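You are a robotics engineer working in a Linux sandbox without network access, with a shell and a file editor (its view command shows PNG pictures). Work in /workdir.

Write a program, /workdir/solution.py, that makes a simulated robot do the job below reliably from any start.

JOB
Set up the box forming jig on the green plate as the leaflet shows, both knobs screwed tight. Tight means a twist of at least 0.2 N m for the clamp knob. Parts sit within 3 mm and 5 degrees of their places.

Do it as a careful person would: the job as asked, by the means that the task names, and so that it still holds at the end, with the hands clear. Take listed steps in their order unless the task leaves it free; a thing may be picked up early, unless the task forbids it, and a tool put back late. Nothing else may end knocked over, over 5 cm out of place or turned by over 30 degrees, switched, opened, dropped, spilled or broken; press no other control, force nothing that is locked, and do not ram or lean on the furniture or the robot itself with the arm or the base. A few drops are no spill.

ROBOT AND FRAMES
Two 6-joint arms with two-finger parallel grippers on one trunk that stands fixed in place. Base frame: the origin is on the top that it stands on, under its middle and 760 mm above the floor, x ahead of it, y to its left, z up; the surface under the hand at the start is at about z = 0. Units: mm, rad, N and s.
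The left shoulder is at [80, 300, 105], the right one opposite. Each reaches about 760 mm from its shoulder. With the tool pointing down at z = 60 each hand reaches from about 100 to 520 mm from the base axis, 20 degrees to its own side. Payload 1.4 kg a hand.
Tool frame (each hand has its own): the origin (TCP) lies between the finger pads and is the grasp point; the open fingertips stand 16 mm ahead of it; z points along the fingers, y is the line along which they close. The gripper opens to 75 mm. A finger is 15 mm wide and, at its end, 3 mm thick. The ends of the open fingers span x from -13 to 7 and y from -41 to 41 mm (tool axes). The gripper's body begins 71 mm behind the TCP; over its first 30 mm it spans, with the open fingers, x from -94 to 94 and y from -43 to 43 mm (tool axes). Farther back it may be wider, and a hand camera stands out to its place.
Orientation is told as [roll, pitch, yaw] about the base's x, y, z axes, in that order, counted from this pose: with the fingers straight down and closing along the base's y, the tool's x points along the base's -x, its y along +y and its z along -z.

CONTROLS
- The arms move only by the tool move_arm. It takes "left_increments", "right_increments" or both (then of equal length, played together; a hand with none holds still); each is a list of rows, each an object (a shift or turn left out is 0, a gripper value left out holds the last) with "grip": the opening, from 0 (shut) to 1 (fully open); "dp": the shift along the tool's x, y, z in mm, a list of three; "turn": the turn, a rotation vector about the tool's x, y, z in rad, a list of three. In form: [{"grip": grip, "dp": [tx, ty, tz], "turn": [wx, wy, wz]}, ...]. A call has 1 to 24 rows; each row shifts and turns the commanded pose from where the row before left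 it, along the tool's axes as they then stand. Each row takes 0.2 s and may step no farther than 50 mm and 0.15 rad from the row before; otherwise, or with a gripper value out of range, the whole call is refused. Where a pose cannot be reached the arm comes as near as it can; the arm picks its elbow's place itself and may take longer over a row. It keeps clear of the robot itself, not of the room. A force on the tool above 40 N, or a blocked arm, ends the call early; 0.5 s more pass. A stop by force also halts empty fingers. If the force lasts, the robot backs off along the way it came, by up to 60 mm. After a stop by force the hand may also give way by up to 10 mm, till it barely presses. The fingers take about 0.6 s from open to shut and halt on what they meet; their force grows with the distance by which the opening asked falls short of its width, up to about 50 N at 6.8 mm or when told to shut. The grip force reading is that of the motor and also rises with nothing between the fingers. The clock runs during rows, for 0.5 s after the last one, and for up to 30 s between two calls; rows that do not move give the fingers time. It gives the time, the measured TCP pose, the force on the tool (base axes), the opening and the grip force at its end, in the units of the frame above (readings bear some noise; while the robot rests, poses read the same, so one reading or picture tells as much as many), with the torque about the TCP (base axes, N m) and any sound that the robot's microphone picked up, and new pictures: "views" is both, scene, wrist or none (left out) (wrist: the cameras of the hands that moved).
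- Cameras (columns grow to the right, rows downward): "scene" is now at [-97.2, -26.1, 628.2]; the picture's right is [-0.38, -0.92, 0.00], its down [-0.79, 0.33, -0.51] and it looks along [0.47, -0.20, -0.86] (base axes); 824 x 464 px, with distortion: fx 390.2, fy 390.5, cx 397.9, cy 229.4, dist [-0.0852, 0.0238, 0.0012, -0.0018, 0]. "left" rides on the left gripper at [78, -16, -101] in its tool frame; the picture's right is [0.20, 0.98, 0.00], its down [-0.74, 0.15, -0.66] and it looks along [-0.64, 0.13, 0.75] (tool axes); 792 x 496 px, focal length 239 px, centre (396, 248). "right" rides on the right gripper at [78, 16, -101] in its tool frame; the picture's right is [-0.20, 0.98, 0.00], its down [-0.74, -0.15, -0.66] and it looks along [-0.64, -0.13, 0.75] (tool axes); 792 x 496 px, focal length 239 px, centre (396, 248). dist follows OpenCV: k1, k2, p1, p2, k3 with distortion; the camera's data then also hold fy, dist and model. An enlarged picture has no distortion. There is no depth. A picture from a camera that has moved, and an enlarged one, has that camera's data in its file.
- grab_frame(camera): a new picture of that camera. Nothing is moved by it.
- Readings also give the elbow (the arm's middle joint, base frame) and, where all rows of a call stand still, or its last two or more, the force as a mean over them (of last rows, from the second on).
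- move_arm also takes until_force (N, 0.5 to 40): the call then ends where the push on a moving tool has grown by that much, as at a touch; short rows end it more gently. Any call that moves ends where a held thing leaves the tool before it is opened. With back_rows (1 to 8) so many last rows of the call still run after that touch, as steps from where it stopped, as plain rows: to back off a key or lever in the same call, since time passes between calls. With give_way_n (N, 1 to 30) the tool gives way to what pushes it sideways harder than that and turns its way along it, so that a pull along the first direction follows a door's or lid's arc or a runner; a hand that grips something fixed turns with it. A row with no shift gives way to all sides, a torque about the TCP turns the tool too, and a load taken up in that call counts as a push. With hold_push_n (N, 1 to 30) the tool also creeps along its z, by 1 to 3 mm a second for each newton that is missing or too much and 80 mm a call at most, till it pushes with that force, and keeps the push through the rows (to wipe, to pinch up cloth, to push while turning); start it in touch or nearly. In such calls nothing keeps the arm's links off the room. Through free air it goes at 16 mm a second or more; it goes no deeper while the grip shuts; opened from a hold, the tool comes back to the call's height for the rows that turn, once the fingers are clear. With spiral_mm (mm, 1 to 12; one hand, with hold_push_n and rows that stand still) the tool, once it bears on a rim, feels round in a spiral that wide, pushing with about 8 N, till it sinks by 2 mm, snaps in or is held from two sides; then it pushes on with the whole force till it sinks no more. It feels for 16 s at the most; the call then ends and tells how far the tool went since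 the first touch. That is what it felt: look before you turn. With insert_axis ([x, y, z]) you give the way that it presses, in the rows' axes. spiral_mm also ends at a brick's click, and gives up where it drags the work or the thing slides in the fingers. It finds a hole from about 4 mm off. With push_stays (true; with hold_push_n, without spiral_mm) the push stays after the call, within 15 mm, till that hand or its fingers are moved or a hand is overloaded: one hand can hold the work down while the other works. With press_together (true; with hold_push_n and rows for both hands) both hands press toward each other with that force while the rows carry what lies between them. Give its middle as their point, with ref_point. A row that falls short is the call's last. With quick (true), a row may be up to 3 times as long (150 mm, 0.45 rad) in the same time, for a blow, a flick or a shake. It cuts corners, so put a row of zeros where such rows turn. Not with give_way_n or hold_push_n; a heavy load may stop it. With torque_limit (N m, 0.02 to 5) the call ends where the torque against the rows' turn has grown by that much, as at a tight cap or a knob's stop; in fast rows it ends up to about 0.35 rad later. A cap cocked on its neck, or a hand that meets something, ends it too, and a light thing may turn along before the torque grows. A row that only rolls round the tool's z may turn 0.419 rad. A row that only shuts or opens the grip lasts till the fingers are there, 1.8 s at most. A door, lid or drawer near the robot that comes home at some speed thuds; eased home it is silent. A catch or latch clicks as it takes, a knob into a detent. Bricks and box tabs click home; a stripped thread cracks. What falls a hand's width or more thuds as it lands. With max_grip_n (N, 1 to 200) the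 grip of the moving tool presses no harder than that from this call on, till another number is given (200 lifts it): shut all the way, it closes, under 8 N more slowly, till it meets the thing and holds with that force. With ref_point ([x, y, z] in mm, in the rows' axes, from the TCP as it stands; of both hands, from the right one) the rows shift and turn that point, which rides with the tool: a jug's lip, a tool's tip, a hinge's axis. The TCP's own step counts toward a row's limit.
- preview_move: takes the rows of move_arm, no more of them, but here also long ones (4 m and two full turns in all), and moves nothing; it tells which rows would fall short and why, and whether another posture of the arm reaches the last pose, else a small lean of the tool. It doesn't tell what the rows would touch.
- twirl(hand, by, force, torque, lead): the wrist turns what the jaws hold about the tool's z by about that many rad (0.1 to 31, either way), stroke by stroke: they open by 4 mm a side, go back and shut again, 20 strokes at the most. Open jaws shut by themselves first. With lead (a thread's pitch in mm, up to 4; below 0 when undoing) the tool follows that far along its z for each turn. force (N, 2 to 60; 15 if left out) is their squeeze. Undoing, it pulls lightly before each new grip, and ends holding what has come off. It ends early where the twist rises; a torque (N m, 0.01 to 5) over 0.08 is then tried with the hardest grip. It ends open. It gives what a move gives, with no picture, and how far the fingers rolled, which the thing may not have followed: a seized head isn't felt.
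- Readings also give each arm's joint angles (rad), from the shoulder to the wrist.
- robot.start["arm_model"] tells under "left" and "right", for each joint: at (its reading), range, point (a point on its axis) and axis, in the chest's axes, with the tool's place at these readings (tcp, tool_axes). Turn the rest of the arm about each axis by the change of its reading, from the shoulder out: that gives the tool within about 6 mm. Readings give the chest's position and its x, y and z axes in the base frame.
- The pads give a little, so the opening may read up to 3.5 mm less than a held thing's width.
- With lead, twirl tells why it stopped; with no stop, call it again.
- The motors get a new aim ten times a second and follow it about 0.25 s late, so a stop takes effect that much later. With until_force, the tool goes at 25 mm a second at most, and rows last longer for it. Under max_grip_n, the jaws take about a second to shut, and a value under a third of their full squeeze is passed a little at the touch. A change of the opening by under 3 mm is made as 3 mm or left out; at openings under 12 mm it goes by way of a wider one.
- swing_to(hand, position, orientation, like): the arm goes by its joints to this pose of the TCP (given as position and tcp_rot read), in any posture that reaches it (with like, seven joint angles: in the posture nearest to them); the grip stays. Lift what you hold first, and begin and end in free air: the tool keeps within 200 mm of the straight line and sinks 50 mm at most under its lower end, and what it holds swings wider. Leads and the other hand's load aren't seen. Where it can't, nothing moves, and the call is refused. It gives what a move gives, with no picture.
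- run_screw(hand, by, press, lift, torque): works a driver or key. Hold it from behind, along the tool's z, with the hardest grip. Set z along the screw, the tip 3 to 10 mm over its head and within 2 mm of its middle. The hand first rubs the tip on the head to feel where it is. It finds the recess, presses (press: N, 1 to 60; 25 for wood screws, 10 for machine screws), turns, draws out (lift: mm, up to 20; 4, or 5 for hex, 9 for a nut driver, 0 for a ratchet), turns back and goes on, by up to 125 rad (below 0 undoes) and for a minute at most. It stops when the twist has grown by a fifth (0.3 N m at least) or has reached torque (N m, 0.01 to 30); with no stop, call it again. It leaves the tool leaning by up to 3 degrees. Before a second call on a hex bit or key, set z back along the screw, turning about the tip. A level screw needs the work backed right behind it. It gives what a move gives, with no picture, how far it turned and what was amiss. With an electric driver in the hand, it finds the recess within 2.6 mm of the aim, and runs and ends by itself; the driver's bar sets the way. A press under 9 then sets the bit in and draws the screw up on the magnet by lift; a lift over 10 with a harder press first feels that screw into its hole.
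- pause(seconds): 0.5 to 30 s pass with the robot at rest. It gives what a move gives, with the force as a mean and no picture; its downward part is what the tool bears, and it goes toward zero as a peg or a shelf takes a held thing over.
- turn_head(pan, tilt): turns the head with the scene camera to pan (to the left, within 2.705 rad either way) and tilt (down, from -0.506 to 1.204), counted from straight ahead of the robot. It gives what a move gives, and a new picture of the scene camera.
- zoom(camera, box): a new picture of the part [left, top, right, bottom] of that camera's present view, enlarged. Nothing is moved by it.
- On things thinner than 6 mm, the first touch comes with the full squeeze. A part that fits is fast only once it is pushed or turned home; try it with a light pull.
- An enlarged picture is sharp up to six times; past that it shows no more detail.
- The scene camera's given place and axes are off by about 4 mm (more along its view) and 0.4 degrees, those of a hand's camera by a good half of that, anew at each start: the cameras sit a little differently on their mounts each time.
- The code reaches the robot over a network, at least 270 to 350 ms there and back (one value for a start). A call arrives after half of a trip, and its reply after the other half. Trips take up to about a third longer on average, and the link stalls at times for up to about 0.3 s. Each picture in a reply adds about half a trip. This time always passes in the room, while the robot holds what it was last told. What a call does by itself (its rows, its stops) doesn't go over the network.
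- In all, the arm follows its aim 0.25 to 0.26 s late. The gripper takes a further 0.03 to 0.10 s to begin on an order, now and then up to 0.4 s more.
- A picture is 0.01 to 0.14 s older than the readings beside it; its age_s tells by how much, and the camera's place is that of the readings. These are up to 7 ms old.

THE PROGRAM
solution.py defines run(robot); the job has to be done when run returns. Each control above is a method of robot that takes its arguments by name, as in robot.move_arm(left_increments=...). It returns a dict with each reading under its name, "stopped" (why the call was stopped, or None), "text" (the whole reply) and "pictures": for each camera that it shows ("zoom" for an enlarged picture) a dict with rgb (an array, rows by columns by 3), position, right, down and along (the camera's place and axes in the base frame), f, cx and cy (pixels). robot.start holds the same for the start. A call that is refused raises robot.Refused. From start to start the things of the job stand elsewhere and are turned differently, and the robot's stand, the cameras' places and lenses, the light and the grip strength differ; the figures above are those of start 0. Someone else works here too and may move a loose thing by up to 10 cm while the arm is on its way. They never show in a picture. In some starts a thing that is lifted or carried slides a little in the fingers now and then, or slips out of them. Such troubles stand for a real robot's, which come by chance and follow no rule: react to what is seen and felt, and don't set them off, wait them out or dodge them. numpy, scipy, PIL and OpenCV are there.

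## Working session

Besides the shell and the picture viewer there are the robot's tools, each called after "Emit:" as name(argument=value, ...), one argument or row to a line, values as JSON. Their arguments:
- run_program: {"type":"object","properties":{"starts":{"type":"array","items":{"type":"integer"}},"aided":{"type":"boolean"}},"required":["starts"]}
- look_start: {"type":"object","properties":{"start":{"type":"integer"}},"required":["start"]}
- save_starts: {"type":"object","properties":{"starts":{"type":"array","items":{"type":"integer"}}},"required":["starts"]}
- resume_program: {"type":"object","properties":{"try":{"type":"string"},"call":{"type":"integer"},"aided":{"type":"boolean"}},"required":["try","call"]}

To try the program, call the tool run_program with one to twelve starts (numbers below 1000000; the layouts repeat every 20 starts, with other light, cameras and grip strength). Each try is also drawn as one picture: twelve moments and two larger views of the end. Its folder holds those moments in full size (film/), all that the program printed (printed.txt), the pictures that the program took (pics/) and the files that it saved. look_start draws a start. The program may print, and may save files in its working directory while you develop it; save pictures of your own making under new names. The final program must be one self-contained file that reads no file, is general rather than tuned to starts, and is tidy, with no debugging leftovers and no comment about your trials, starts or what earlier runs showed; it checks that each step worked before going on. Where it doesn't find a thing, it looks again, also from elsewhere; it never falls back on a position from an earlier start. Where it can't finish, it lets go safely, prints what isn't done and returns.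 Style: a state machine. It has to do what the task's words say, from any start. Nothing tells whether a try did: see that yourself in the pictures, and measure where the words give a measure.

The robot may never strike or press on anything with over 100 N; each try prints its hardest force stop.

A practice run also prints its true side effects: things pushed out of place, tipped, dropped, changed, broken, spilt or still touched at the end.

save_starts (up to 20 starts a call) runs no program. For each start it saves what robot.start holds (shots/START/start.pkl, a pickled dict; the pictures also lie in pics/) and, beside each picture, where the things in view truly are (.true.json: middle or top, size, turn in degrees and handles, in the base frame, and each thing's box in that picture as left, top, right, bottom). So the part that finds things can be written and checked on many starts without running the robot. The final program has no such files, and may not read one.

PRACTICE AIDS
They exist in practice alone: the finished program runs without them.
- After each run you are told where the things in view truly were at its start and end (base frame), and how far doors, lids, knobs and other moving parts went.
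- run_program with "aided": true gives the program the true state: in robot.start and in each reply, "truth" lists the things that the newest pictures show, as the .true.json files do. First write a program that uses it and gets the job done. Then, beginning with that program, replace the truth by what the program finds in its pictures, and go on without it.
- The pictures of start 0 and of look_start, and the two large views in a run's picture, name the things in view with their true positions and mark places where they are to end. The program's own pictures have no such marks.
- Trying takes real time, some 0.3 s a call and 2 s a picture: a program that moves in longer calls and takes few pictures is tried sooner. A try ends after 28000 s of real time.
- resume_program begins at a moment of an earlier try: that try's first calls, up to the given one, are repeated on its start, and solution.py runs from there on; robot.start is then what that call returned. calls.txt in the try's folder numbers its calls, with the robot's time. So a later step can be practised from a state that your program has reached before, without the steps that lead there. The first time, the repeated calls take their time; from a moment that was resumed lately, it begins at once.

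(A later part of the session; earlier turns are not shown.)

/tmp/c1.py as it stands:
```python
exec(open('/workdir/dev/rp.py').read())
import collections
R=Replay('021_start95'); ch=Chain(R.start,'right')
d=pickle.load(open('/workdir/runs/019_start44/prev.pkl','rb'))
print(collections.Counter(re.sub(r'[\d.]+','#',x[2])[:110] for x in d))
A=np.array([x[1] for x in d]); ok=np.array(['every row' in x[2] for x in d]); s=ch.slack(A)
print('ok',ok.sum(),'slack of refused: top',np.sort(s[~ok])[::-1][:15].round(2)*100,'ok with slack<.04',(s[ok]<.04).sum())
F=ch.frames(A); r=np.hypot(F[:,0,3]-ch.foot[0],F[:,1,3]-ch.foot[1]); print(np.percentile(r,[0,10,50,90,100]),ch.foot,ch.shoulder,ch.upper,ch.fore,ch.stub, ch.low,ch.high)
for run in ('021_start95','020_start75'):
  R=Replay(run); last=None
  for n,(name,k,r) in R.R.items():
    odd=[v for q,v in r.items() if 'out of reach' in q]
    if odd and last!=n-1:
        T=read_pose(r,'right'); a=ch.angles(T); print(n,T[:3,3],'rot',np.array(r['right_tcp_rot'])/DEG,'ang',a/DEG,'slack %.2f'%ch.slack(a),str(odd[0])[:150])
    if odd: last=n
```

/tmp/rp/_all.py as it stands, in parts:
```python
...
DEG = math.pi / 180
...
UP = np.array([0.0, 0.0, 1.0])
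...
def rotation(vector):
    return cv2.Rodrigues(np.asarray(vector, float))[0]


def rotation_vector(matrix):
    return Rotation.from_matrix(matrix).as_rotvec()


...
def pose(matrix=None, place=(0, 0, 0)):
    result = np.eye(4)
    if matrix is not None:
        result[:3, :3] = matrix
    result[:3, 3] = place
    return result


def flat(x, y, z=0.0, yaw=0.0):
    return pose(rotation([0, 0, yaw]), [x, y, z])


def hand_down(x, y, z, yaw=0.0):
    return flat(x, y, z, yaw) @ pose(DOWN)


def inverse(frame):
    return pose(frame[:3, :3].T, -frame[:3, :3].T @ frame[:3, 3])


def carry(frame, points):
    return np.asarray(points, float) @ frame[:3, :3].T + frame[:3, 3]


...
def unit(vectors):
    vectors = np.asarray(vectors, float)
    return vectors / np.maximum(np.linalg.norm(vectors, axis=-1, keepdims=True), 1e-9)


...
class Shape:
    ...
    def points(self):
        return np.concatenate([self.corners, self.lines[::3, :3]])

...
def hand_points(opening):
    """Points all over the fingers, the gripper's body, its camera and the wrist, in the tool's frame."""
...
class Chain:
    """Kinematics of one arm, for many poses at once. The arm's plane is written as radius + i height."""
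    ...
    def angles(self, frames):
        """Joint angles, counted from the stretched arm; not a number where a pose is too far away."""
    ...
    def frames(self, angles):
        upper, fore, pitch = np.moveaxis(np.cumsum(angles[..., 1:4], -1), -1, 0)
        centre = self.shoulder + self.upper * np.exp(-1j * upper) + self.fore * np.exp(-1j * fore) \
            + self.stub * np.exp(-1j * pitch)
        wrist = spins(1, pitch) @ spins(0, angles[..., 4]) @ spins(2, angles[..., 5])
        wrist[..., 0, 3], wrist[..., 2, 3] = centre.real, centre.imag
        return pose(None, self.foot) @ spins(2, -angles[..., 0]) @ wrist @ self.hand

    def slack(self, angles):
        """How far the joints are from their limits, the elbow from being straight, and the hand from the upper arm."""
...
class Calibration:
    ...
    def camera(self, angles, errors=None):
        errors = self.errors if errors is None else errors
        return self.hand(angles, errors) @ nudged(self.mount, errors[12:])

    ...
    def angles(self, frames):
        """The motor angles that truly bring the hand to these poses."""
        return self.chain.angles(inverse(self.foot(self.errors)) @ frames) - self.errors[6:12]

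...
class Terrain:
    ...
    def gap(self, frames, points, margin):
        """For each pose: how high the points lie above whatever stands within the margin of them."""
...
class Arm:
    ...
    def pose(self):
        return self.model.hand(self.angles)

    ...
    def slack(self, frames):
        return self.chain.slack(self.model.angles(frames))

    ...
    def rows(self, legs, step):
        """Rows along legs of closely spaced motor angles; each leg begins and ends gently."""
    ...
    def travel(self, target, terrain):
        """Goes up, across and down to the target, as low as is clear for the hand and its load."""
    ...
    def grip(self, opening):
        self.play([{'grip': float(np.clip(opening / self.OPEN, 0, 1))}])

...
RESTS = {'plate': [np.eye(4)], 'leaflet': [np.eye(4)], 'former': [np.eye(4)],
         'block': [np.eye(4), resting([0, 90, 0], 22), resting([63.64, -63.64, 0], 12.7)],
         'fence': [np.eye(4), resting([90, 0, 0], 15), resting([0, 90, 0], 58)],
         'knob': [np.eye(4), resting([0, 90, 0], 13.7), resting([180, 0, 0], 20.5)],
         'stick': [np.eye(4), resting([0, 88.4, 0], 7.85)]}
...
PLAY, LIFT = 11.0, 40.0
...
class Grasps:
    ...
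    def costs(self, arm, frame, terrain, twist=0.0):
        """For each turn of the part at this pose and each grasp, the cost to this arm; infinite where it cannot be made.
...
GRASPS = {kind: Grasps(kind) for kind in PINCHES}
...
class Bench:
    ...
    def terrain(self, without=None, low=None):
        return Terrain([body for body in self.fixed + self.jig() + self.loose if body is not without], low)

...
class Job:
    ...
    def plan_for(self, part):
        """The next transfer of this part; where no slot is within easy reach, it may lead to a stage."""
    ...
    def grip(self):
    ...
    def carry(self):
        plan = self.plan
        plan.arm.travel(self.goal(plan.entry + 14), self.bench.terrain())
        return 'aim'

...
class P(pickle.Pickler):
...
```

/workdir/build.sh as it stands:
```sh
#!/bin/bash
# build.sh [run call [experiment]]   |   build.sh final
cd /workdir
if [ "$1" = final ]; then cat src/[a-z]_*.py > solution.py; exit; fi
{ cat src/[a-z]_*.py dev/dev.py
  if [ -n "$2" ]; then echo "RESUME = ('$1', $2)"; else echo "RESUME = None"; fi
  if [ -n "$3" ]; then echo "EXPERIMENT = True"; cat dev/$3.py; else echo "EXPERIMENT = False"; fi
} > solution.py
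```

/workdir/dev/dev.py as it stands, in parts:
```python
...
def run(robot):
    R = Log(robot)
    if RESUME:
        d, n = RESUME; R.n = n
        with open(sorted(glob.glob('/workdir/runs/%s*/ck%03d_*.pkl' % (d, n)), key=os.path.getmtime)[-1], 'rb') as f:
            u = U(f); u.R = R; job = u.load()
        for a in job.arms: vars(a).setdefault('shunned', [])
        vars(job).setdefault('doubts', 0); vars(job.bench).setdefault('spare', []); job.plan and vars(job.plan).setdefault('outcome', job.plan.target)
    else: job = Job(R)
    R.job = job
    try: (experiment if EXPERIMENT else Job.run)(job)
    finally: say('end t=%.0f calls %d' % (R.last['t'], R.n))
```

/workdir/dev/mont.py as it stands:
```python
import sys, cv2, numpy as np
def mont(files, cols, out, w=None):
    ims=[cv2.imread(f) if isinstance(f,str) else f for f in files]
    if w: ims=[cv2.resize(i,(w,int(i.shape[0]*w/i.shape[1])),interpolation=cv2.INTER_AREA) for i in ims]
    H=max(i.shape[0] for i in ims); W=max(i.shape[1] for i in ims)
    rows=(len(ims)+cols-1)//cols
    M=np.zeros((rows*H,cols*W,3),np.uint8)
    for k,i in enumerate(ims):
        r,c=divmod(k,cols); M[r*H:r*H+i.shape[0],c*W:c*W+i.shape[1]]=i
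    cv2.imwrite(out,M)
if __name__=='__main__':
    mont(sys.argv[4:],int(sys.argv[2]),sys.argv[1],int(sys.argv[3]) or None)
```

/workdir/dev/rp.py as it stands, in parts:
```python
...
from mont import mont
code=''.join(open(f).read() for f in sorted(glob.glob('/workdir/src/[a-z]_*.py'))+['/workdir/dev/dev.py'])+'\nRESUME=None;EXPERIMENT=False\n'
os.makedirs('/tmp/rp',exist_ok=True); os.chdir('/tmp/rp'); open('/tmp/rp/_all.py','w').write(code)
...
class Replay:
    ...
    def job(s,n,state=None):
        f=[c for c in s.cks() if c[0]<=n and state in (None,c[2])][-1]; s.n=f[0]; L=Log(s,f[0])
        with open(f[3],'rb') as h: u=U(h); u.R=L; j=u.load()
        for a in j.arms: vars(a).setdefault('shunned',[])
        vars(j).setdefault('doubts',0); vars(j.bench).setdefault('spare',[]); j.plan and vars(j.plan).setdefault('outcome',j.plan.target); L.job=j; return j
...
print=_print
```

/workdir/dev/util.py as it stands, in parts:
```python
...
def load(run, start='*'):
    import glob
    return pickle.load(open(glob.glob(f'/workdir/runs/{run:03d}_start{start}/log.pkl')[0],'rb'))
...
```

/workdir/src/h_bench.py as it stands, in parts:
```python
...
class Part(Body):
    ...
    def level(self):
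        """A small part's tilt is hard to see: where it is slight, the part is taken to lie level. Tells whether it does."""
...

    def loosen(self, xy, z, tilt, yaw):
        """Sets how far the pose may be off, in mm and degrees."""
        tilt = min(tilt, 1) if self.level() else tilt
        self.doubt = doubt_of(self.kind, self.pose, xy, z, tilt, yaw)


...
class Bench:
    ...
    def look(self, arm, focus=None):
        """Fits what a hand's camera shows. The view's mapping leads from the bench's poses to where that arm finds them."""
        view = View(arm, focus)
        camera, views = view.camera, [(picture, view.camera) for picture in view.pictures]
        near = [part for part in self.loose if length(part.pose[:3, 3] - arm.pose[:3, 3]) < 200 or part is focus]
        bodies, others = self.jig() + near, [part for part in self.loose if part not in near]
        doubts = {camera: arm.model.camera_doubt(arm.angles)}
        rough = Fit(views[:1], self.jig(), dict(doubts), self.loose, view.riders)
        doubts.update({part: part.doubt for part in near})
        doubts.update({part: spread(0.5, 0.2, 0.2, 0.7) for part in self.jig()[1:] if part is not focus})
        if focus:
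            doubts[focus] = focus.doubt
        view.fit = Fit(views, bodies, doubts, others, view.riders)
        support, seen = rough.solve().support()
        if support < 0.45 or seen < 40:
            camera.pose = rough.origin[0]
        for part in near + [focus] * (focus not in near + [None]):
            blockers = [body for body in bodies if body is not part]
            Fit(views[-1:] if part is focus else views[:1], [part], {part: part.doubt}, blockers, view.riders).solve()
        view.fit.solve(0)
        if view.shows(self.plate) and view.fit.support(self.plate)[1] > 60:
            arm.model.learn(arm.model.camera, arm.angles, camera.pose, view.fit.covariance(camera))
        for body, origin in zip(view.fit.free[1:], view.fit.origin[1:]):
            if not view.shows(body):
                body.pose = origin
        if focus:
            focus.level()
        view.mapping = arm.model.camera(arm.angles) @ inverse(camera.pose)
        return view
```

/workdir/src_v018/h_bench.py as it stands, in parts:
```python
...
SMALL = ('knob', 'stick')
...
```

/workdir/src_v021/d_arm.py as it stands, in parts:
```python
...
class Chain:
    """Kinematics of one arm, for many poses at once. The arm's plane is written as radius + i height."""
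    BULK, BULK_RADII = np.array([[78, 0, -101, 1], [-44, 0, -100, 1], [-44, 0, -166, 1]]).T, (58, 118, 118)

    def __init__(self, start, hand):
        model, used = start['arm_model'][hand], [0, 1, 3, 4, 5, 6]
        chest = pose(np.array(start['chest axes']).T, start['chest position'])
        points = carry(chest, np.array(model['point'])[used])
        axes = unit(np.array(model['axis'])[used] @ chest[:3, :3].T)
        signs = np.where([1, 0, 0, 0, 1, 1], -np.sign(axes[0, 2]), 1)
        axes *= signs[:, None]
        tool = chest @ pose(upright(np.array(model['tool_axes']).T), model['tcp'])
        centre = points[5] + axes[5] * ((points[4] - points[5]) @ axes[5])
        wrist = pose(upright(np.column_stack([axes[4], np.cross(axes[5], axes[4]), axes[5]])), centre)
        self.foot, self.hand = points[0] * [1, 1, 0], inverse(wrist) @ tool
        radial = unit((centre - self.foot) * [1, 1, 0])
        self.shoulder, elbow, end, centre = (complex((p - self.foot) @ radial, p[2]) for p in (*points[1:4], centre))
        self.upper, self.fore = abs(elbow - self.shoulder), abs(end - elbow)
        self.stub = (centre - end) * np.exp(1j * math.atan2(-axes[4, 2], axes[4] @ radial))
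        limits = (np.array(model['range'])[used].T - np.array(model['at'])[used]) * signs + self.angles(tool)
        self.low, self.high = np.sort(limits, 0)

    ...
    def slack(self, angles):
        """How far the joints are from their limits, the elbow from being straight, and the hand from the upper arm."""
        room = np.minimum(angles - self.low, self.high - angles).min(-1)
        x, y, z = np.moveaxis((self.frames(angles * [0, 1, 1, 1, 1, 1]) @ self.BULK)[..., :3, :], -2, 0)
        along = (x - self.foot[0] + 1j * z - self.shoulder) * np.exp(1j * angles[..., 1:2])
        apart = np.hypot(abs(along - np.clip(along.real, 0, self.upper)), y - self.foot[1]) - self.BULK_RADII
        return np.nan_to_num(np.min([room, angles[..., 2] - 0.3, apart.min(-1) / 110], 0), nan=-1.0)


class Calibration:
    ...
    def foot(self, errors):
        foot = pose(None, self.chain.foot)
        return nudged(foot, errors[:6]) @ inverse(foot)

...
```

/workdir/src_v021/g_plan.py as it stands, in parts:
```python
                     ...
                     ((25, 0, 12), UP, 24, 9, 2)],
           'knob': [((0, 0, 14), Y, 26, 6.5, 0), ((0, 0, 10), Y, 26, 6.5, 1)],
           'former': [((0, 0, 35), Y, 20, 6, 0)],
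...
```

```bash
cd /workdir; ls runs/021_start95/ck0[0-2]*; cat > dev/exp7.py <<'E'
def experiment(job):
    R = job.robot; arm = job.arms[1]; rng = np.random.default_rng(1); out = []
    arm.travel(hand_down(290, -300, 130), job.bench.terrain()); arm.grip(40)
    here = arm.chain.frames(arm.angles)
    while len(out) < 1600:
        r, b, z = rng.uniform(90, 200), rng.uniform(-1.0, 0.9), rng.uniform(12, 110)
        lean, d = rng.uniform(0, 0.8), rng.uniform(-np.pi, np.pi)
        T = flat(*arm.chain.foot, b) @ pose(rotation([lean * np.cos(d), lean * np.sin(d), 0]), [r, 0, z]) @ hand_down(0, 0, 0, rng.uniform(-2.2, 2.2))
        a = arm.chain.angles(T)
        if not -0.03 < arm.chain.slack(a) < 0.36: continue
        mid = arm.chain.frames((a + arm.angles) / 2); rows = []
        for p, q in ((here, mid), (mid, T)):
            m = inverse(p) @ q; rows.append({'dp': m[:3, 3].tolist(), 'turn': rotation_vector(m[:3, :3]).tolist()})
        try: t = R.r.preview_move(right_increments=rows)['text']
        except R.Refused as e: t = 'REFUSED ' + str(e)
        out.append((T, a, t))
    pickle.dump(out, open('prev.pkl', 'wb'))
E
./build.sh 021_start95 6 exp7
```

```text
runs/021_start95/ck000_survey.pkl
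runs/021_start95/ck006_calibrate.pkl
runs/021_start95/ck017_approach.pkl
runs/021_start95/ck017_choose.pkl
runs/021_start95/ck020_grip.pkl
runs/021_start95/ck028_carry.pkl
runs/021_start95/ck029_aim.pkl
```

Emit:
resume_program(
  try="021_start95",
  call=6,
)

```text
start 95: the program ran to its end; ended at 644 s after 1602 calls; force stops 0; side effects: none; picture: runs/022_start95/film.png
truly, at the start (base frame, mm): jig plate middle [290.0, -155.0, 19.0], turned -90.0 degrees; corner block middle [202.0, 129.0, 23.0], turned 38.0 degrees; corner block middle [220.0, 49.0, 23.0], turned -90.0 degrees; corner block middle [280.0, 107.0, 23.0], turned -6.0 degrees; corner block middle [286.0, 49.0, 23.0], turned -90.0 degrees; side fence middle [344.0, 85.0, 20.0], turned -90.0 degrees; side fence middle [397.0, 85.0, 20.0], turned -90.0 degrees; former block middle [306.0, -396.0, 33.0], turned -91.0 degrees; creasing stick middle [213.0, -447.0, 59.0], turned -90.0 degrees; front wall middle [392.0, 258.0, 20.0], turned to 13.0 degrees (shut 90.0, open 0.0); front wall middle [372.0, 312.0, 14.0], turned to -0.0 degrees (shut 90.0, open 0.0); box blank middle [442.0, 318.0, 16.0], turned -130.0 degrees; far front hook tab middle [405.0, 250.0, 12.0], turned to -0.0 degrees (shut 90.0, open 0.0); near lid corner tab middle [387.0, 260.0, 4.0], turned to 0.0 degrees (shut 90.0, open 0.0); near lid corner tab middle [393.0, 249.0, 3.0], turned to 0.0 degrees (shut 90.0, open 0.0); near front hook tab middle [314.0, 328.0, 30.0], turned to 36.0 degrees (shut 90.0, open 0.0)
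truly, at the end (base frame, mm): jig plate middle [290.0, -155.0, 19.0], turned -90.0 degrees; corner block middle [202.0, 129.0, 23.0], turned 38.0 degrees; corner block middle [220.0, 49.0, 23.0], turned -90.0 degrees; corner block middle [280.0, 107.0, 23.0], turned -6.0 degrees; corner block middle [286.0, 49.0, 23.0], turned -90.0 degrees; side fence middle [344.0, 85.0, 20.0], turned -90.0 degrees; side fence middle [397.0, 85.0, 20.0], turned -90.0 degrees; former block middle [306.0, -396.0, 33.0], turned -91.0 degrees; creasing stick middle [213.0, -447.0, 59.0], turned -90.0 degrees; clamp knob middle [178.0, -347.0, 14.0], turned 88.0 degrees; clamp knob middle [213.0, -393.0, 19.0], turned -90.0 degrees; jig former board middle [310.0, -395.0, 14.0], turned -90.0 degrees; yellow t-shirt middle [78.0, 594.0, 32.0], its own corners (two of the hem, then the upper outer ends) [[-1.0, 589.0, 1.0], [71.0, 599.0, 1.0], [127.0, 496.0, 1.0], [23.0, 671.0, 1.0]], the middle of its top edge [161.0, 572.0, 5.0], 20% lying open; mobile phone middle [361.0, -528.0, 5.0], turned -93.0 degrees; charging plug middle [158.0, -537.0, 4.0], turned -154.0 degrees; jig leaflet middle [515.0, -80.0, 133.0], turned -90.0 degrees
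truly, parts that move: front wall turns from 90 (shut) to 0 (open) degrees: 13 at the start, 13 to 13 on the way, 13 at the end; front wall turns from 90 (shut) to 0 (open) degrees: -0 at the start, -0 to -0 on the way, -0 at the end; far front hook tab turns from 90 (shut) to 0 (open) degrees: -0 at the start, -0 to -0 on the way, -0 at the end; near lid corner tab turns from 90 (shut) to 0 (open) degrees: 0 at the start, 0 to 0 on the way, 0 at the end; near lid corner tab turns from 90 (shut) to 0 (open) degrees: 0 at the start, 0 to 0 on the way, 0 at the end; near front hook tab turns from 90 (shut) to 0 (open) degrees: 36 at the start, -0 to 36 on the way, -0 at the end; near lid side flap turns from 90 (shut) to 0 (open) degrees: 88.7 at the start, 88.7 to 88.7 on the way, 88.7 at the end; far lid side flap turns from 90 (shut) to 0 (open) degrees: 88.7 at the start, -0 to 88.7 on the way, -0 at the end
```

```bash
cd /workdir; cat > /tmp/c3.py <<'E'
exec(open('/workdir/dev/rp.py').read())
from scipy.optimize import minimize
R=Replay('021_start95'); ch=Chain(R.start,'right')
d=pickle.load(open('/workdir/runs/022_start95/prev.pkl','rb'))
d0=pickle.load(open('/workdir/runs/019_start44/prev.pkl','rb'))
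d+=[x for x in d0 if x[0][1,3]<-170 and x[0][0,3]>140]
d=[x for x in d if 'every row' in x[2] or "row 2 (row 2: the arm would meet" in x[2]]
A=np.array([x[1] for x in d]); ok=np.array(['every row' in x[2] for x in d]); s=ch.slack(A)
print(len(d),ok.sum())
for lo,hi in ((-1,0),(0,.04),(.04,.08),(.08,.12),(.12,.16),(.16,.2),(.2,.25),(.25,.3),(.3,2)):
    m=(s>lo)&(s<=hi); print(lo,hi,m.sum(),'refused',(~ok[m]).sum())
G=ch.frames(A*[0,1,1,1,1,1]); G[:,:3,3]-=ch.foot
pickle.dump((A,ok,G,ch.shoulder,ch.upper,s),open('/tmp/c3.pkl','wb'))
E
python /tmp/c3.py; cat > /tmp/c4.py <<'E'
import pickle,numpy as np,sys
from scipy.optimize import minimize
np.set_printoptions(precision=0,suppress=True,linewidth=200)
A,ok,G,sh,up,s=pickle.load(open('/tmp/c3.pkl','rb'))
# spheres on the hand vs capsule along upper arm (optionally offset) and a sphere fixed in the arm's plane
def gaps(p,n1,n2):
    out=[]
    for i in range(n1):
        x,z,r=p[3*i:3*i+3]; P=G@np.array([x,0,z,1.]); al=(P[:,0]+1j*P[:,2]-sh)*np.exp(1j*A[:,1])
        out.append(np.hypot(abs(al-np.clip(al.real,0,up)),P[:,1])-r)
    for i in range(n2):
        x,z,r,cx,cz=p[3*n1+5*i:3*n1+5*i+5]; P=G@np.array([x,0,z,1.])
        out.append(np.sqrt((P[:,0]-cx)**2+P[:,1]**2+(P[:,2]-cz)**2)-r)
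    return np.array(out)
def loss(p,n1,n2):
    g=gaps(p,n1,n2).min(0); y=np.where(ok,1,-1)
    return (np.logaddexp(0,-y*g/2)*np.where(ok,1,2)).sum()
for n1,n2,p0 in ((3,0,[78,-101,58,-44,-100,118,-44,-166,118]),(4,0,[78,-101,58,-44,-100,118,-44,-166,118,-80,-80,70]),(3,1,[78,-101,58,-44,-100,118,-44,-166,118,-60,-85,90,20,105]),(3,2,[78,-101,58,-44,-100,118,-44,-166,118,-60,-85,90,20,105,70,-85,80,20,105])):
    best=None; rng=np.random.default_rng(0)
    for k in range(4):
        r=minimize(loss,np.array(p0,float)+rng.normal(0,8*(k>0),len(p0)),args=(n1,n2),method='BFGS',options={'maxiter':150})
        if best is None or r.fun<best.fun: best=r
    g=gaps(best.x,n1,n2); m=g.min(0)
    print(n1,n2,'loss %.0f'%best.fun,best.x,'refused with gap>4:',(~ok&(m>4.4)).sum(),'>10:',(~ok&(m>10)).sum(),'ok with gap<4:',(ok&(m<4.4)).sum(),'active',np.bincount(g.argmin(0)[~ok]))
E
python /tmp/c4.py
```

```text
2108 1925
-1 0 138 refused 73
0 0.04 167 refused 34
0.04 0.08 218 refused 31
0.08 0.12 232 refused 20
0.12 0.16 206 refused 18
0.16 0.2 232 refused 5
0.2 0.25 281 refused 2
0.25 0.3 218 refused 0
0.3 2 416 refused 0
3 0 loss 542 [  69. -119.   76.  -30.  -78.  107.   46. -180.   37.] refused with gap>4: 23 >10: 7 ok with gap<4: 146 active [128  54   1]
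4 0 loss 542 [  69. -119.   76.  -30.  -78.  107.   37. -183.   39.  -80.  -80.   70.] refused with gap>4: 23 >10: 7 ok with gap<4: 146 active [128  54   1]
3 1 loss 542 [  69. -119.   76.  -30.  -78.  107.   -1. -174.   64.  -84.  -59.  113.  -16.  155.] refused with gap>4: 23 >10: 7 ok with gap<4: 146 active [128  53   1   1]
3 2 loss 475 [  66. -119.   75.  -23.  -70.  100.  -45. -174.   96.  -32.  -66.   69.   63.   77.   74. -102.   68.   27.  115.] refused with gap>4: 17 >10: 4 ok with gap<4: 147 active [63 41  1 14 64]
```

```bash
cd /workdir; cat > /tmp/c5.py <<'E'
import pickle,numpy as np,sys
from scipy.optimize import minimize
np.set_printoptions(precision=0,suppress=True,linewidth=200)
A,ok,G,sh,up,s=pickle.load(open('/tmp/c3.pkl','rb'))
y=np.where(ok,1,-1)
# hand spheres (x,y,z,r) against upper arm capsule starting at 'a' along it with offset 'o', and a column sphere (cx,cz,cr)
def gaps(p,n,col):
    out=[]; a,o=p[:2]
    for i in range(n):
        x,yy,z,r=p[5+4*i:9+4*i]; P=G@np.array([x,yy,z,1.]); q=P[:,0]+1j*P[:,2]; al=(q-sh)*np.exp(1j*A[:,1])-1j*o
        out.append(np.hypot(abs(al-np.clip(al.real,a,up)),P[:,1])-r)
        if col: out.append(np.hypot(abs(q-p[2]-1j*p[3]),P[:,1])-r-p[4])
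    return np.array(out)
def loss(p,n,col): return (np.logaddexp(0,-y*gaps(p,n,col).min(0)/2)*np.where(ok,1,1.5)).sum()
H=[[70,10,-110,72],[-30,0,-78,105],[-44,0,-166,100],[0,0,-20,60],[70,0,-70,60]]
for n,col in ((2,0),(3,0),(4,0),(2,1),(3,1),(4,1),(5,1)):
    best=None; rng=np.random.default_rng(0); p0=np.array([0,0,15,90,5]+sum(H[:n],[]),float)
    for k in range(5):
        r=minimize(loss,p0+rng.normal(0,12*(k>0),len(p0)),args=(n,col),method='BFGS',options={'maxiter':120})
        if best is None or r.fun<best.fun: best=r
    g=gaps(best.x,n,col); m=g.min(0)
    print(n,col,'loss %.0f'%best.fun,best.x,'refused with gap>4:',(~ok&(m>4.4)).sum(),'>10:',(~ok&(m>10)).sum(),'ok with gap<4:',(ok&(m<4.4)).sum(),'active',np.bincount(g.argmin(0)[~ok]),flush=True)
E
python /tmp/c5.py; python - <<'E'
import pickle,re,collections
d=pickle.load(open('/workdir/runs/022_start95/prev.pkl','rb'))
print(collections.Counter(re.sub(r'by [\d.]+ mm and [\d.]+','#',x[2])[:200] for x in d).most_common(6))
E
```

```text
2 0 loss 280 [  -2.    4.   -0.   95.   10.   77.   15. -118.   71.  -31.   -0.  -75.  109.] refused with gap>4: 12 >10: 9 ok with gap<4: 103 active [130  53]
3 0 loss 267 [  -1.  -12.   23.   75.   10.   69.   14. -121.   63.  -26.   -2.  -70.   90.  -52.    7. -126.  101.] refused with gap>4: 13 >10: 7 ok with gap<4: 105 active [130  42  11]
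4 0 loss 243 [  -1.  -23.   15.   90.    5.   63.   14. -124.   58.  -34.    1.  -89.   87.  -16.   -8. -201.   57.    3.  -39.  -30.   32.] refused with gap>4: 12 >10: 8 ok with gap<4: 109 active [127  47   1   8]
2 1 loss 231 [ -10.   -7.   18.   65.   19.   74.   16. -117.   62.  -28.   -0.  -62.   89.] refused with gap>4: 10 >10: 5 ok with gap<4: 88 active [121  12  33  17]
3 1 loss 201 [  -9.  -19.   22.   62.   26.   68.   15. -118.   57.  -17.   -1.  -39.   68.  -45.   10.  -98.   83.] refused with gap>4: 8 >10: 3 ok with gap<4: 97 active [119  14  16  19  14   1]
4 1 loss 187 [  -7.  -20.   24.   63.   25.   68.   15. -120.   56.  -31.    3.  -81.   84.  -53.   -4. -168.   82.   -4.  -24.   -3.   34.] refused with gap>4: 7 >10: 4 ok with gap<4: 99 active [115  14  33   9   0   0   2  10]
5 1 loss 184 [  -1.   -0.    7.   61.   21.   79.   17. -118.   65.  -32.    5.  -80.  102.  -68.   -7. -172.   88.   -5.  -18.  -15.   62.   97.  -40.  -51.   -7.] refused with gap>4: 8 >10: 3 ok with gap<4: 104 active [119  11  28   6   0   0   4  14   0   1]
[('every row is in reach', 1459), ("right hand would fall short: row 2 (row 2: the arm would meet the robot's body; short # rad; no clear posture reaches the last pose from here)", 7), ("right hand would fall short: row 2 (row 2: the arm would meet the robot's body; short # rad; another posture of the arm reaches the last pose)", 3), ("right hand would fall short: row 2 (row 2: the arm would meet the robot's body; short # rad; no clear posture reaches the last pose from here; it does with the tool turned by [-0.209, 0.157, -0.035] r", 2), ("right hand would fall short: row 2 (row 2: the arm would meet the robot's body; short # rad; no clear posture reaches the last pose from here; it does with the tool turned by [-0.262, 0.017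, 0.0] rad ", 2), ("right hand would fall short: row 2 (row 2: the arm would meet the robot's body; short # rad; no clear posture reaches the last pose from here; it does with the tool turned by [0.175, 0.192, 0.017] rad", 2)]
```

```bash
cd /workdir; python - <<'E'
def sub(f,a,b):
    s=open(f).read(); assert s.count(a)==1,(f,a,s.count(a)); open(f,'w').write(s.replace(a,b))
sub('src/d_arm.py',"""    BULK, BULK_RADII = np.array([[78, 0, -101, 1], [-44, 0, -100, 1], [-44, 0, -166, 1]]).T, (58, 118, 118)
""","""    BULK_RADII = (72, 109, 115)
""")
sub('src/d_arm.py',"""        radial = unit((centre - self.foot) * [1, 1, 0])
""","""        self.bulk = np.array([[77, -15 * np.sign(self.foot[1]), -118, 1], [-31, 0, -75, 1], [-44, 0, -150, 1]]).T
        radial = unit((centre - self.foot) * [1, 1, 0])
""")
sub('src/d_arm.py',"@ self.BULK)","@ self.bulk)")
sub('dev/dev.py',"for a in job.arms: vars(a).setdefault('shunned', [])","for a in job.arms: a.chain.bulk = Chain(pickle.load(open('/workdir/shots/0/start.pkl', 'rb')), a.name).bulk")
sub('dev/rp.py',"for a in j.arms: vars(a).setdefault('shunned',[])","for a in j.arms: a.chain.bulk=Chain(s.start,a.name).bulk")
E
python /tmp/c3.py; python /tmp/c1.py | tail -9 | cut -c1-120; cat > /tmp/c6.py <<'E'
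exec(open('/workdir/dev/rp.py').read())
R=Replay('021_start95')
for n in (309,332,353):
    j=R.job(n,'choose'); part=[p for p in j.bench.loose if p.kind=='knob'][0]
    for z in (None,13.7):
        if z: part.pose=pose(part.pose[:3,:3],[*part.pose[:2,3],z])
        T=j.plan_for(part); tool=part.pose@T.grasp
        print(n,part.pose[:3,3],part.pose[:3,2],'cost %.1f'%T.cost,tool[:3,3],tool[:3,2]*100,tool[:3,0]*100,'slack %.2f'%T.arm.slack(tool),T.arm.model.angles(tool)/DEG)
E
python /tmp/c6.py
```

```text
2108 1925
-1 0 281 refused 170
0 0.04 179 refused 2
0.04 0.08 214 refused 4
0.08 0.12 230 refused 3
0.12 0.16 188 refused 2
0.16 0.2 234 refused 2
0.2 0.25 241 refused 0
0.25 0.3 179 refused 0
0.3 2 362 refused 0
318 [ 172.7 -354.2   32. ] rot [ 7.7 15.  -0.1] ang [ 21.2 -92.1 120.  -11.2   1.9  20.7] slack -0.01 row 3 (row 3: the 
341 [ 178.4 -346.5   42.8] rot [ 1.2 14.4 -1.5] ang [ 14.5 -95.  119.3  -9.9  -2.   13. ] slack -0.05 row 1 (row 1: the 
362 [ 177.4 -345.5   45. ] rot [ 0.6 14.8 -1.9] ang [ 13.9 -95.2 119.   -9.2  -2.4  12. ] slack -0.05 row 1 (row 1: the 
384 [ 178.7 -347.    42.8] rot [ 1.1 14.5 -1.5] ang [ 14.5 -94.9 119.1  -9.9  -2.2  13. ] slack -0.05 row 1 (row 1: the 
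408 [ 179.  -347.8   40.2] rot [ 1.3 14.4 -1.7] ang [ 14.9 -94.5 119.4 -10.6  -2.   13.2] slack -0.04 row 2 (row 2: the 
429 [ 167.1 -355.5   48.8] rot [16.6  1.5 -2.3] ang [  34.4 -103.1  122.2   -8.8   13.2   33.5] slack 0.01 row 1 (row 1:
471 [ 167.9 -354.9   47.3] rot [16.6  1.  -1.9] ang [  34.2 -103.2  122.5   -9.4   13.4   33.7] slack 0.01 row 1 (row 1:
436 [ 172.6 -354.6   30.3] rot [ 8.  14.9 -0.5] ang [ 21.7 -91.8 120.2 -11.7   2.2  20.9] slack -0.01 row 3 (row 3: the 
548 [ 171.5 -354.1   30.5] rot [ 8.3 14.8  1.9] ang [ 21.  -92.2 120.5 -11.5   2.   22.5] slack 0.00 row 3 (row 3: the a
309 [ 184.5 -355.9   15.2] [-1.  0. -0.] cost 40.6 [ 176.9 -358.5   24.8] [-23.   28.3 -93.1] [-97.2  -2.9  23.1] slack 0.07 [ 25.5 -88.8 119.1 -12.1   6.1  25.8]
309 [ 184.5 -355.9   13.7] [-1.  0. -0.] cost 40.6 [ 176.9 -358.5   23.3] [-23.   28.3 -93.1] [-97.2  -2.9  23.1] slack 0.07 [ 25.5 -88.6 119.3 -12.5   6.1  25.8]Traceback (most recent call last):
  File "/tmp/c6.py", line 7, in <module>
    T=j.plan_for(part); tool=part.pose@T.grasp
                                       ^^^^^^^
AttributeError: 'NoneType' object has no attribute 'grasp'
```

```bash
cd /workdir; cat > /tmp/c7.py <<'E'
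exec(open('/workdir/dev/rp.py').read())
R=Replay('021_start95')
j=R.job(332,'choose'); part=[p for p in j.bench.loose if p.kind=='knob'][0]; arm=j.arms[1]; g=GRASPS['knob']
print(part.pose, arm.model.errors[:3],arm.model.errors[3:12]/DEG)
for P in (part.pose.copy(), flat(188,-347,0,math.pi)@RESTS['knob'][1]):
    part.pose=P; print(P[:3,3],P[:3,2])
    src=j.bench.terrain(part,part); c=g.costs(arm,P,src)
    tools=(P@g.turns)[:,None]@g.frames; steep=np.arccos(-tools[...,2,2])/DEG
    lifted=tools.copy(); lifted[...,2,3]+=40
    s0,s1=arm.slack(tools),arm.slack(lifted); s=np.minimum(s0,s1); s[steep>65]=-9
    for k in np.argsort(-s.ravel())[:14]:
        t,i=np.unravel_index(k,s.shape); T=tools[t,i]; pts=hand_points(26+PLAY); f,b=pts[pts[:,2]>-40],pts[pts[:,2]<=-40]
        print('slack %.2f %.2f'%(s0[t,i],s1[t,i]),'steep %.0f'%steep[t,i],'cost %.1f'%c[t,i],T[:3,3],T[:3,2]*100,T[:3,0]*100,'gap f %.1f b %.1f'%(src.gap(T,f,2),src.gap(T,b,6)),'local z',(g.frames[i][:3,2]*100).round())
E
python /tmp/c7.py
```

```text
[[   0.     0.1   -1.   180.8]
 [  -0.1   -1.    -0.1 -344.2]
 [  -1.     0.1    0.    18.4]
 [   0.     0.     0.     1. ]] [ 6.2 -7.9 -3.4] [-0.2 -1.2 -0.3  0.7  0.8  0.4  1.2  2.3  2.1]
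[ 180.8 -344.2   18.4] [-1.  -0.1  0. ]
slack 0.23 0.15 steep 39 cost inf [ 171.  -348.9   23.5] [ -3.9  62.7 -77.8] [-99.8  -6.2  -0. ] gap f -9.0 b -32.1 local z [-100.    0.   -0.]
slack 0.23 0.15 steep 39 cost inf [ 171.  -348.9   23.5] [ -3.9  62.7 -77.8] [-99.8  -6.2   0. ] gap f -9.0 b -32.1 local z [100.   0.   0.]
slack 0.15 0.17 steep 28 cost inf [ 173.7 -348.8   27.7] [-28.3  37.5 -88.3] [-95.7 -16.5  23.7] gap f -3.3 b 21.3 local z [97.  0. 26.]
slack 0.15 0.17 steep 28 cost inf [ 173.7 -348.8   27.7] [-28.3  37.5 -88.3] [-95.7 -16.5  23.7] gap f -3.3 b 21.3 local z [-97.   0.  26.]
slack 0.22 0.15 steep 39 cost inf [ 167.  -349.2   23.5] [ -3.9  62.7 -77.8] [-99.8  -6.2   0. ] gap f -9.0 b -35.6 local z [100.   0.   0.]
slack 0.22 0.15 steep 39 cost inf [ 167.  -349.2   23.5] [ -3.9  62.7 -77.8] [-99.8  -6.2  -0. ] gap f -9.0 b -35.6 local z [-100.    0.   -0.]
slack 0.25 0.14 steep 39 cost inf [ 171.2 -351.4   26.6] [ -3.9  62.7 -77.8] [-99.8  -6.2   0. ] gap f -5.9 b -30.6 local z [100.   0.   0.]
slack 0.25 0.14 steep 39 cost inf [ 171.2 -351.4   26.6] [ -3.9  62.7 -77.8] [-99.8  -6.2  -0. ] gap f -5.9 b -30.6 local z [-100.    0.   -0.]
slack 0.14 0.17 steep 28 cost inf [ 169.7 -349.    27.7] [-28.3  37.5 -88.3] [-95.7 -16.5  23.7] gap f -3.3 b 21.3 local z [97.  0. 26.]
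slack 0.14 0.17 steep 28 cost inf [ 169.7 -349.    27.7] [-28.3  37.5 -88.3] [-95.7 -16.5  23.7] gap f -3.3 b 21.3 local z [-97.   0.  26.]
slack 0.18 0.13 steep 46 cost inf [ 175.7 -339.2   25.8] [-46.7 -54.  -70. ] [-88.3  24.   40.4] gap f -7.4 b -25.6 local z [-87.   0.  50.]
slack 0.18 0.13 steep 46 cost inf [ 175.7 -339.2   25.8] [-46.7 -54.  -70. ] [-88.3  24.   40.4] gap f -7.4 b -25.6 local z [87.  0. 50.]
slack 0.13 0.17 steep 28 cost inf [ 172.6 -347.3   24.1] [-28.3  37.5 -88.3] [-95.7 -16.5  23.7] gap f -6.8 b 17.8 local z [97.  0. 26.]
slack 0.13 0.17 steep 28 cost inf [ 172.6 -347.3   24.1] [-28.3  37.5 -88.3] [-95.7 -16.5  23.7] gap f -6.8 b 17.8 local z [-97.   0.  26.]
[ 188.  -347.    13.7] [-1.  0.  0.]
slack 0.22 0.18 steep 33 cost inf [ 179.7 -350.1   19.1] [-25.9  48.3 -83.7] [-96.6 -12.9  22.4] gap f -8.3 b -23.4 local z [-97.   0.  26.]
slack 0.22 0.18 steep 33 cost inf [ 179.7 -350.1   19.1] [-25.9  48.3 -83.7] [-96.6 -12.9  22.4] gap f -8.3 b -23.4 local z [97.  0. 26.]
slack 0.21 0.18 steep 33 cost inf [ 175.7 -350.1   19.1] [-25.9  48.3 -83.7] [-96.6 -12.9  22.4] gap f -8.3 b 6.6 local z [-97.   0.  26.]
slack 0.21 0.18 steep 33 cost inf [ 175.7 -350.1   19.1] [-25.9  48.3 -83.7] [-96.6 -12.9  22.4] gap f -8.3 b 6.6 local z [97.  0. 26.]
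slack 0.23 0.16 steep 33 cost inf [ 180.7 -352.1   22.5] [-25.9  48.3 -83.7] [-96.6 -12.9  22.4] gap f -4.9 b -20.0 local z [-97.   0.  26.]
slack 0.23 0.16 steep 33 cost inf [ 180.7 -352.1   22.5] [-25.9  48.3 -83.7] [-96.6 -12.9  22.4] gap f -4.9 b -20.0 local z [97.  0. 26.]
slack 0.22 0.16 steep 33 cost inf [ 176.7 -352.1   22.5] [-25.9  48.3 -83.7] [-96.6 -12.9  22.4] gap f -4.9 b 10.0 local z [-97.   0.  26.]
slack 0.22 0.16 steep 33 cost inf [ 176.7 -352.1   22.5] [-25.9  48.3 -83.7] [-96.6 -12.9  22.4] gap f -4.9 b 10.0 local z [97.  0. 26.]
slack 0.20 0.16 steep 41 cost inf [ 183.2 -342.5   21.6] [-50.  -43.3 -75. ] [-86.6  25.   43.3] gap f -5.9 b -24.9 local z [87.  0. 50.]
slack 0.20 0.16 steep 41 cost inf [ 183.2 -342.5   21.6] [-50.  -43.3 -75. ] [-86.6  25.   43.3] gap f -5.9 b -24.9 local z [-87.   0.  50.]
slack 0.19 0.16 steep 41 cost inf [ 181.2 -344.2   18.6] [-50.  -43.3 -75. ] [-86.6  25.   43.3] gap f -8.9 b -27.9 local z [87.  0. 50.]
slack 0.19 0.16 steep 41 cost inf [ 181.2 -344.2   18.6] [-50.  -43.3 -75. ] [-86.6  25.   43.3] gap f -8.9 b -27.9 local z [-87.   0.  50.]
slack 0.16 0.16 steep 47 cost inf [ 171.3 -354.2   20.9] [ 25.9  68.3 -68.3] [-96.6  18.3 -18.3] gap f -8.2 b -60.1 local z [-97.   0. -26.]
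slack 0.16 0.16 steep 47 cost inf [ 171.3 -354.2   20.9] [ 25.9  68.3 -68.3] [-96.6  18.3 -18.3] gap f -8.2 b -60.1 local z [ 97.   0. -26.]
```

```bash
cd /workdir; sed -n 135,225p src/b_shapes.py; sed -n 265,295p src/b_shapes.py; cat src/a_geom.py | grep -n "^def \|^[A-Z]\|^import\|^from"
```

```text
SOCKET = (123.6, 0)
PIN_TOP, STUD_TOP, SOCKET_TOP = 22.6, 38.5, 32.6


def plate_shape():
    shape = Shape()
    shape.box((-137, 137), (-90, 90), (0, PLATE_TOP - 0.5))
    shape.prism(rectangle(136.8, 89.7), 0, PLATE_TOP - 0.7, (0.5, 0, 0), pitch=6)
    marks = [(x, y, PLATE_TOP) for x, y in rectangle(88.7, 53.7)]
    for start, end in zip(marks, marks[1:] + marks[:1]):
        shape.line(start, end, (UP, UP), 1.5, stripe=1.5)
    shape.post(*SOCKET, 12, (PLATE_TOP, SOCKET_TOP - 0.3))
    shape.ring(*SOCKET, SOCKET_TOP, 12.05, wall=True)
    shape.ring(*SOCKET, SOCKET_TOP, 8.6)
    for places, top in ((PINS, PIN_TOP), (STUDS, STUD_TOP)):
        for x, y in places:
            shape.ring(x, y, top, 1.95)
            shape.lathe(x, y, [(PLATE_TOP + 2, 2.85), (top - 5, 2.85)], 0.5)
            shape.post(x, y, 2.6, (PLATE_TOP, top - 0.5))
    shape.paint('green', lattice([-130, -115, 115, 130], [-82, -55, -28, 28, 55, 82], [PLATE_TOP]), UP)
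    shape.paint('green', lattice([-60, 0, 60], [-30, 30], [PLATE_TOP]), UP)
    shape.paint('yellow', circle(10.3, SOCKET_TOP, 10) + [*SOCKET, 0], UP)
    return shape


def block_shape():
    shape = Shape()
    shape.box((-21.7, 21.7), (4.3, 21.7), (0, BLOCK_TOP - 0.3))
    shape.box((4.3, 21.7), (-21.7, 21.7), (0, BLOCK_TOP - 0.3))
    outer, inner = 21.76, 4.2
    outline = [(outer, -outer), (outer, outer), (-outer, outer), (-outer, inner), (inner, inner), (inner, -outer)]
    shape.prism(outline, 0, BLOCK_TOP, (1, 0.7, 0.5), pitch=2.5)
    for x, y in ((-12, 13), (13, -12)):
        shape.ring(x, y, BLOCK_TOP, 3.75)
        shape.ring(x, y, 0, 3.75, -1)
    for swap in ([0, 1, 2], [1, 0, 2]):
        for z, facing in ((0, -1), (BLOCK_TOP, 1)):
            shape.paint('orange', lattice([-19, -4, 6, 18], [7, 19], [z])[:, swap], UP * facing)
            shape.paint('hole', np.array([[-12, 13, z]] * 2)[:, swap], UP * facing)
        for points, normal in ((lattice([-18, 0, 18], [22], [5, 25]), [0, 1, 0]),
                               (lattice([-18, -4], [4], [5, 25]), [0, -1, 0]), (lattice([-22], [13], [5, 25]), [-1, 0, 0])):
            shape.paint('orange', points[:, swap], np.array(normal)[swap])
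    return shape


def fence_shape():
    shape = Shape()
    shape.box((-57.7, 57.7), (-14.7, 14.7), (0, FENCE_TOP - 0.3))
    shape.prism(rectangle(57.9, 14.82), 0, FENCE_TOP - 0.2, (1, 0.5, 0.3))
    for x in (-40, 0, 40):
        shape.ring(x, 0, FENCE_TOP, 3.73)
        shape.paint('hole', [(x, 0, FENCE_TOP)] * 3, UP)
    shape.paint('bright', lattice([-53, -30, -10, 10, 30, 53], [-10, 10], [FENCE_TOP]), UP)
    for side in (-1, 1):
        shape.paint('bright', lattice([-50, 0, 50], [15 * side], [12]), [0, side, 0])
    return shape


def knob_shape():
    shape = Shape()
    shape.post(0, 0, 12, (8, 20))
    shape.post(0, 0, 8, (0, 8))
    turns = np.arange(48) * math.pi / 24
    radius = 12.92 - 0.6 * np.cos(8 * turns)
    out = np.stack([np.cos(turns), np.sin(turns), 0 * turns], 1)
    way = unit(np.cross(UP, out) * radius[:, None] + out * (4.8 * np.sin(8 * turns))[:, None])
    for z, facing, weight in ((20.2, 1, 1.0), (7.5, -1, 0.7)):
        shape.add(out * radius[:, None] + UP * z, way, (UP * facing, np.cross(way, UP)), weight)
    shape.lathe(0, 0, [(0, 8.6), (8, 8.6)])
    shape.lathe(0, 0, [(9, 13.2), (19, 13.2)], 0.6)
    shape.ring(0, 0, 0, 8.6, -1, wall=True)
    shape.paint('dark', np.concatenate([circle(10.5, 20.2, 10), circle(5, 20.2, 4)]), UP)
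    shape.paint('dark', np.concatenate([circle(11, 7.5, 8), circle(6, 0, 6)]), -UP)
    shape.paint_round('dark', 12.5, [14])
    shape.paint_round('dark', 8.6, [2])
    return shape


def former_shape():
    shape = Shape()
    shape.box((-88.4, 88.4), (-53.4, 53.4), (0, 17.7))
    shape.prism(rectangle(88.65, 53.65), 0, 18.0, (1, 0.5, 0.5), pitch=4)
    shape.box((-37, 37), (-9.4, 9.4), (18, 49))
    shape.prism(rectangle(37.4, 9.8), 18.2, 49.4, (0.3, 0.2, 0.5), pitch=4)
    shape.paint('blue', lattice([-82, -60, 60, 82], [-47, -16, 16, 47], [18]), UP)
    shape.paint('red', lattice(np.linspace(-32, 32, 5), [-4, 4], [50]), UP)
    return shape


def stick_shape():
    """Where it stands upright, its tip is sunk in a cup or in the socket."""
        shape.post(x, y, 46, (0, 130))
    return shape


def finger_points(opening, side):
    z = np.array([16, 12, 8, 4, 0, -5, -11, -18, -26, -35, -45, -55, -66])
    back, thick = np.interp(-z, [-16, 43, 66], [-7, -49, -70]), np.interp(-z, [-16, 11, 55], [3, 9, 27])
    return np.concatenate([np.column_stack([7 + share * (back - 7), side * (opening / 2 + outer * thick), z])
                           for share in np.linspace(0, 1, 5) for outer in (0, 1)])


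def hand_points(opening):
    """Points all over the fingers, the gripper's body, its camera and the wrist, in the tool's frame."""
    wide = max(45, opening / 2 + 29)
    rings = [circle(radius, z, 16) - [44, 0, 0] for radius, z in ((50, -100), (70, -145), (70, -200))]
    return np.concatenate([finger_points(opening, -1), finger_points(opening, 1), *rings,
                           lattice(np.linspace(-94, 10, 9), np.linspace(-wide, wide, 9), [-67]),
                           lattice(np.linspace(20, 102, 6), np.linspace(-32, 32, 5), [-90])])


def hand_shape(opening):
    """What the hand hides from its own camera."""
    shape = Shape()
    for side in (-1, 1):
        shape.solid(np.concatenate([finger_points(opening + wider, side) for wider in (-1.5, 4)]) + [0.5, 0, 1.5])
    shape.box((-94, 11), (-opening / 2 - 32, opening / 2 + 32), (-170, -66))
    return shape
3:Every part is found by fitting its model to the pictures. The hand cameras tell where a hand truly is
5:Units are mm, rad, N and s; a pose is a 4 x 4 matrix.
7:import functools
8:import itertools
9:import math
11:import cv2
12:import numpy as np
13:from scipy.linalg import block_diag, eigh
14:from scipy.ndimage import gaussian_filter1d
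15:from scipy.spatial import ConvexHull
16:from scipy.spatial.transform import Rotation
18:DEG = math.pi / 180
19:DOWN = np.diag([-1.0, 1.0, -1.0])
20:UP = np.array([0.0, 0.0, 1.0])
21:HANDS = ('left', 'right')
26:def rotation(vector):
30:def rotation_vector(matrix):
34:def upright(matrix):
40:def pose(matrix=None, place=(0, 0, 0)):
48:def flat(x, y, z=0.0, yaw=0.0):
52:def hand_down(x, y, z, yaw=0.0):
56:def inverse(frame):
60:def carry(frame, points):
64:def nudged(frame, twist):
69:def raised(frame, height):
73:def swivelled(frame, angle):
77:def difference(frame, origin):
82:def between(start, end, share):
86:def yaw_of(frame):
90:def tilt_of(frame):
94:def wrap(angle, period=2 * math.pi):
98:def length(vector):
102:def unit(vectors):
107:def spread(xy, z, tilt, yaw):
112:def levered(doubt, lever):
```

```bash
cd /workdir; python - <<'E'
def sub(f,a,b):
    s=open(f).read(); assert s.count(a)==1,(f,a,s.count(a)); open(f,'w').write(s.replace(a,b))
sub('src/g_plan.py',"((0, 0, 10), Y, 26, 6.5, 1)],","((0, 0, 10), Y, 26, 6.5, 1), ((0, 0, 10), UP, 20, 11, 2)],")
sub('src/h_bench.py',"""    def loosen(self, xy, z, tilt, yaw):
""","""    def surface(self, eye):
        \"\"\"So is its distance: where it would reach into the table, it is brought nearer to the eye.\"\"\"
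        way, sunk = eye - self.pose[:3, 3], -carry(self.pose, self.shape.points())[:, 2].min()
        if self.kind in SMALL and sunk > 0:
            self.pose = pose(None, way * sunk / way[2]) @ self.pose

    def loosen(self, xy, z, tilt, yaw):
""")
sub('src/h_bench.py',"""            focus.level()
""","""            focus.level()
            focus.surface(camera.pose[:3, 3])
""")
E
sed -i 's/print(n,part.pose\[:3,3\]/t0=time.time(); j.plan_for(part); print("%.1fs w%d"%(time.time()-t0,T.width),n,part.pose[:3,3]/' /tmp/c6.py; python /tmp/c6.py
```

```text
6.3s w26 309 [ 184.5 -355.9   15.2] [-1.  0. -0.] cost 40.6 [ 176.9 -358.5   24.8] [-23.   28.3 -93.1] [-97.2  -2.9  23.1] slack 0.07 [ 25.5 -88.8 119.1 -12.1   6.1  25.8]
6.0s w26 309 [ 184.5 -355.9   13.7] [-1.  0. -0.] cost 40.6 [ 176.9 -358.5   23.3] [-23.   28.3 -93.1] [-97.2  -2.9  23.1] slack 0.07 [ 25.5 -88.6 119.3 -12.5   6.1  25.8]Traceback (most recent call last):
  File "/tmp/c6.py", line 7, in <module>
    T=j.plan_for(part); tool=part.pose@T.grasp
                                       ^^^^^^^
AttributeError: 'NoneType' object has no attribute 'grasp'
```

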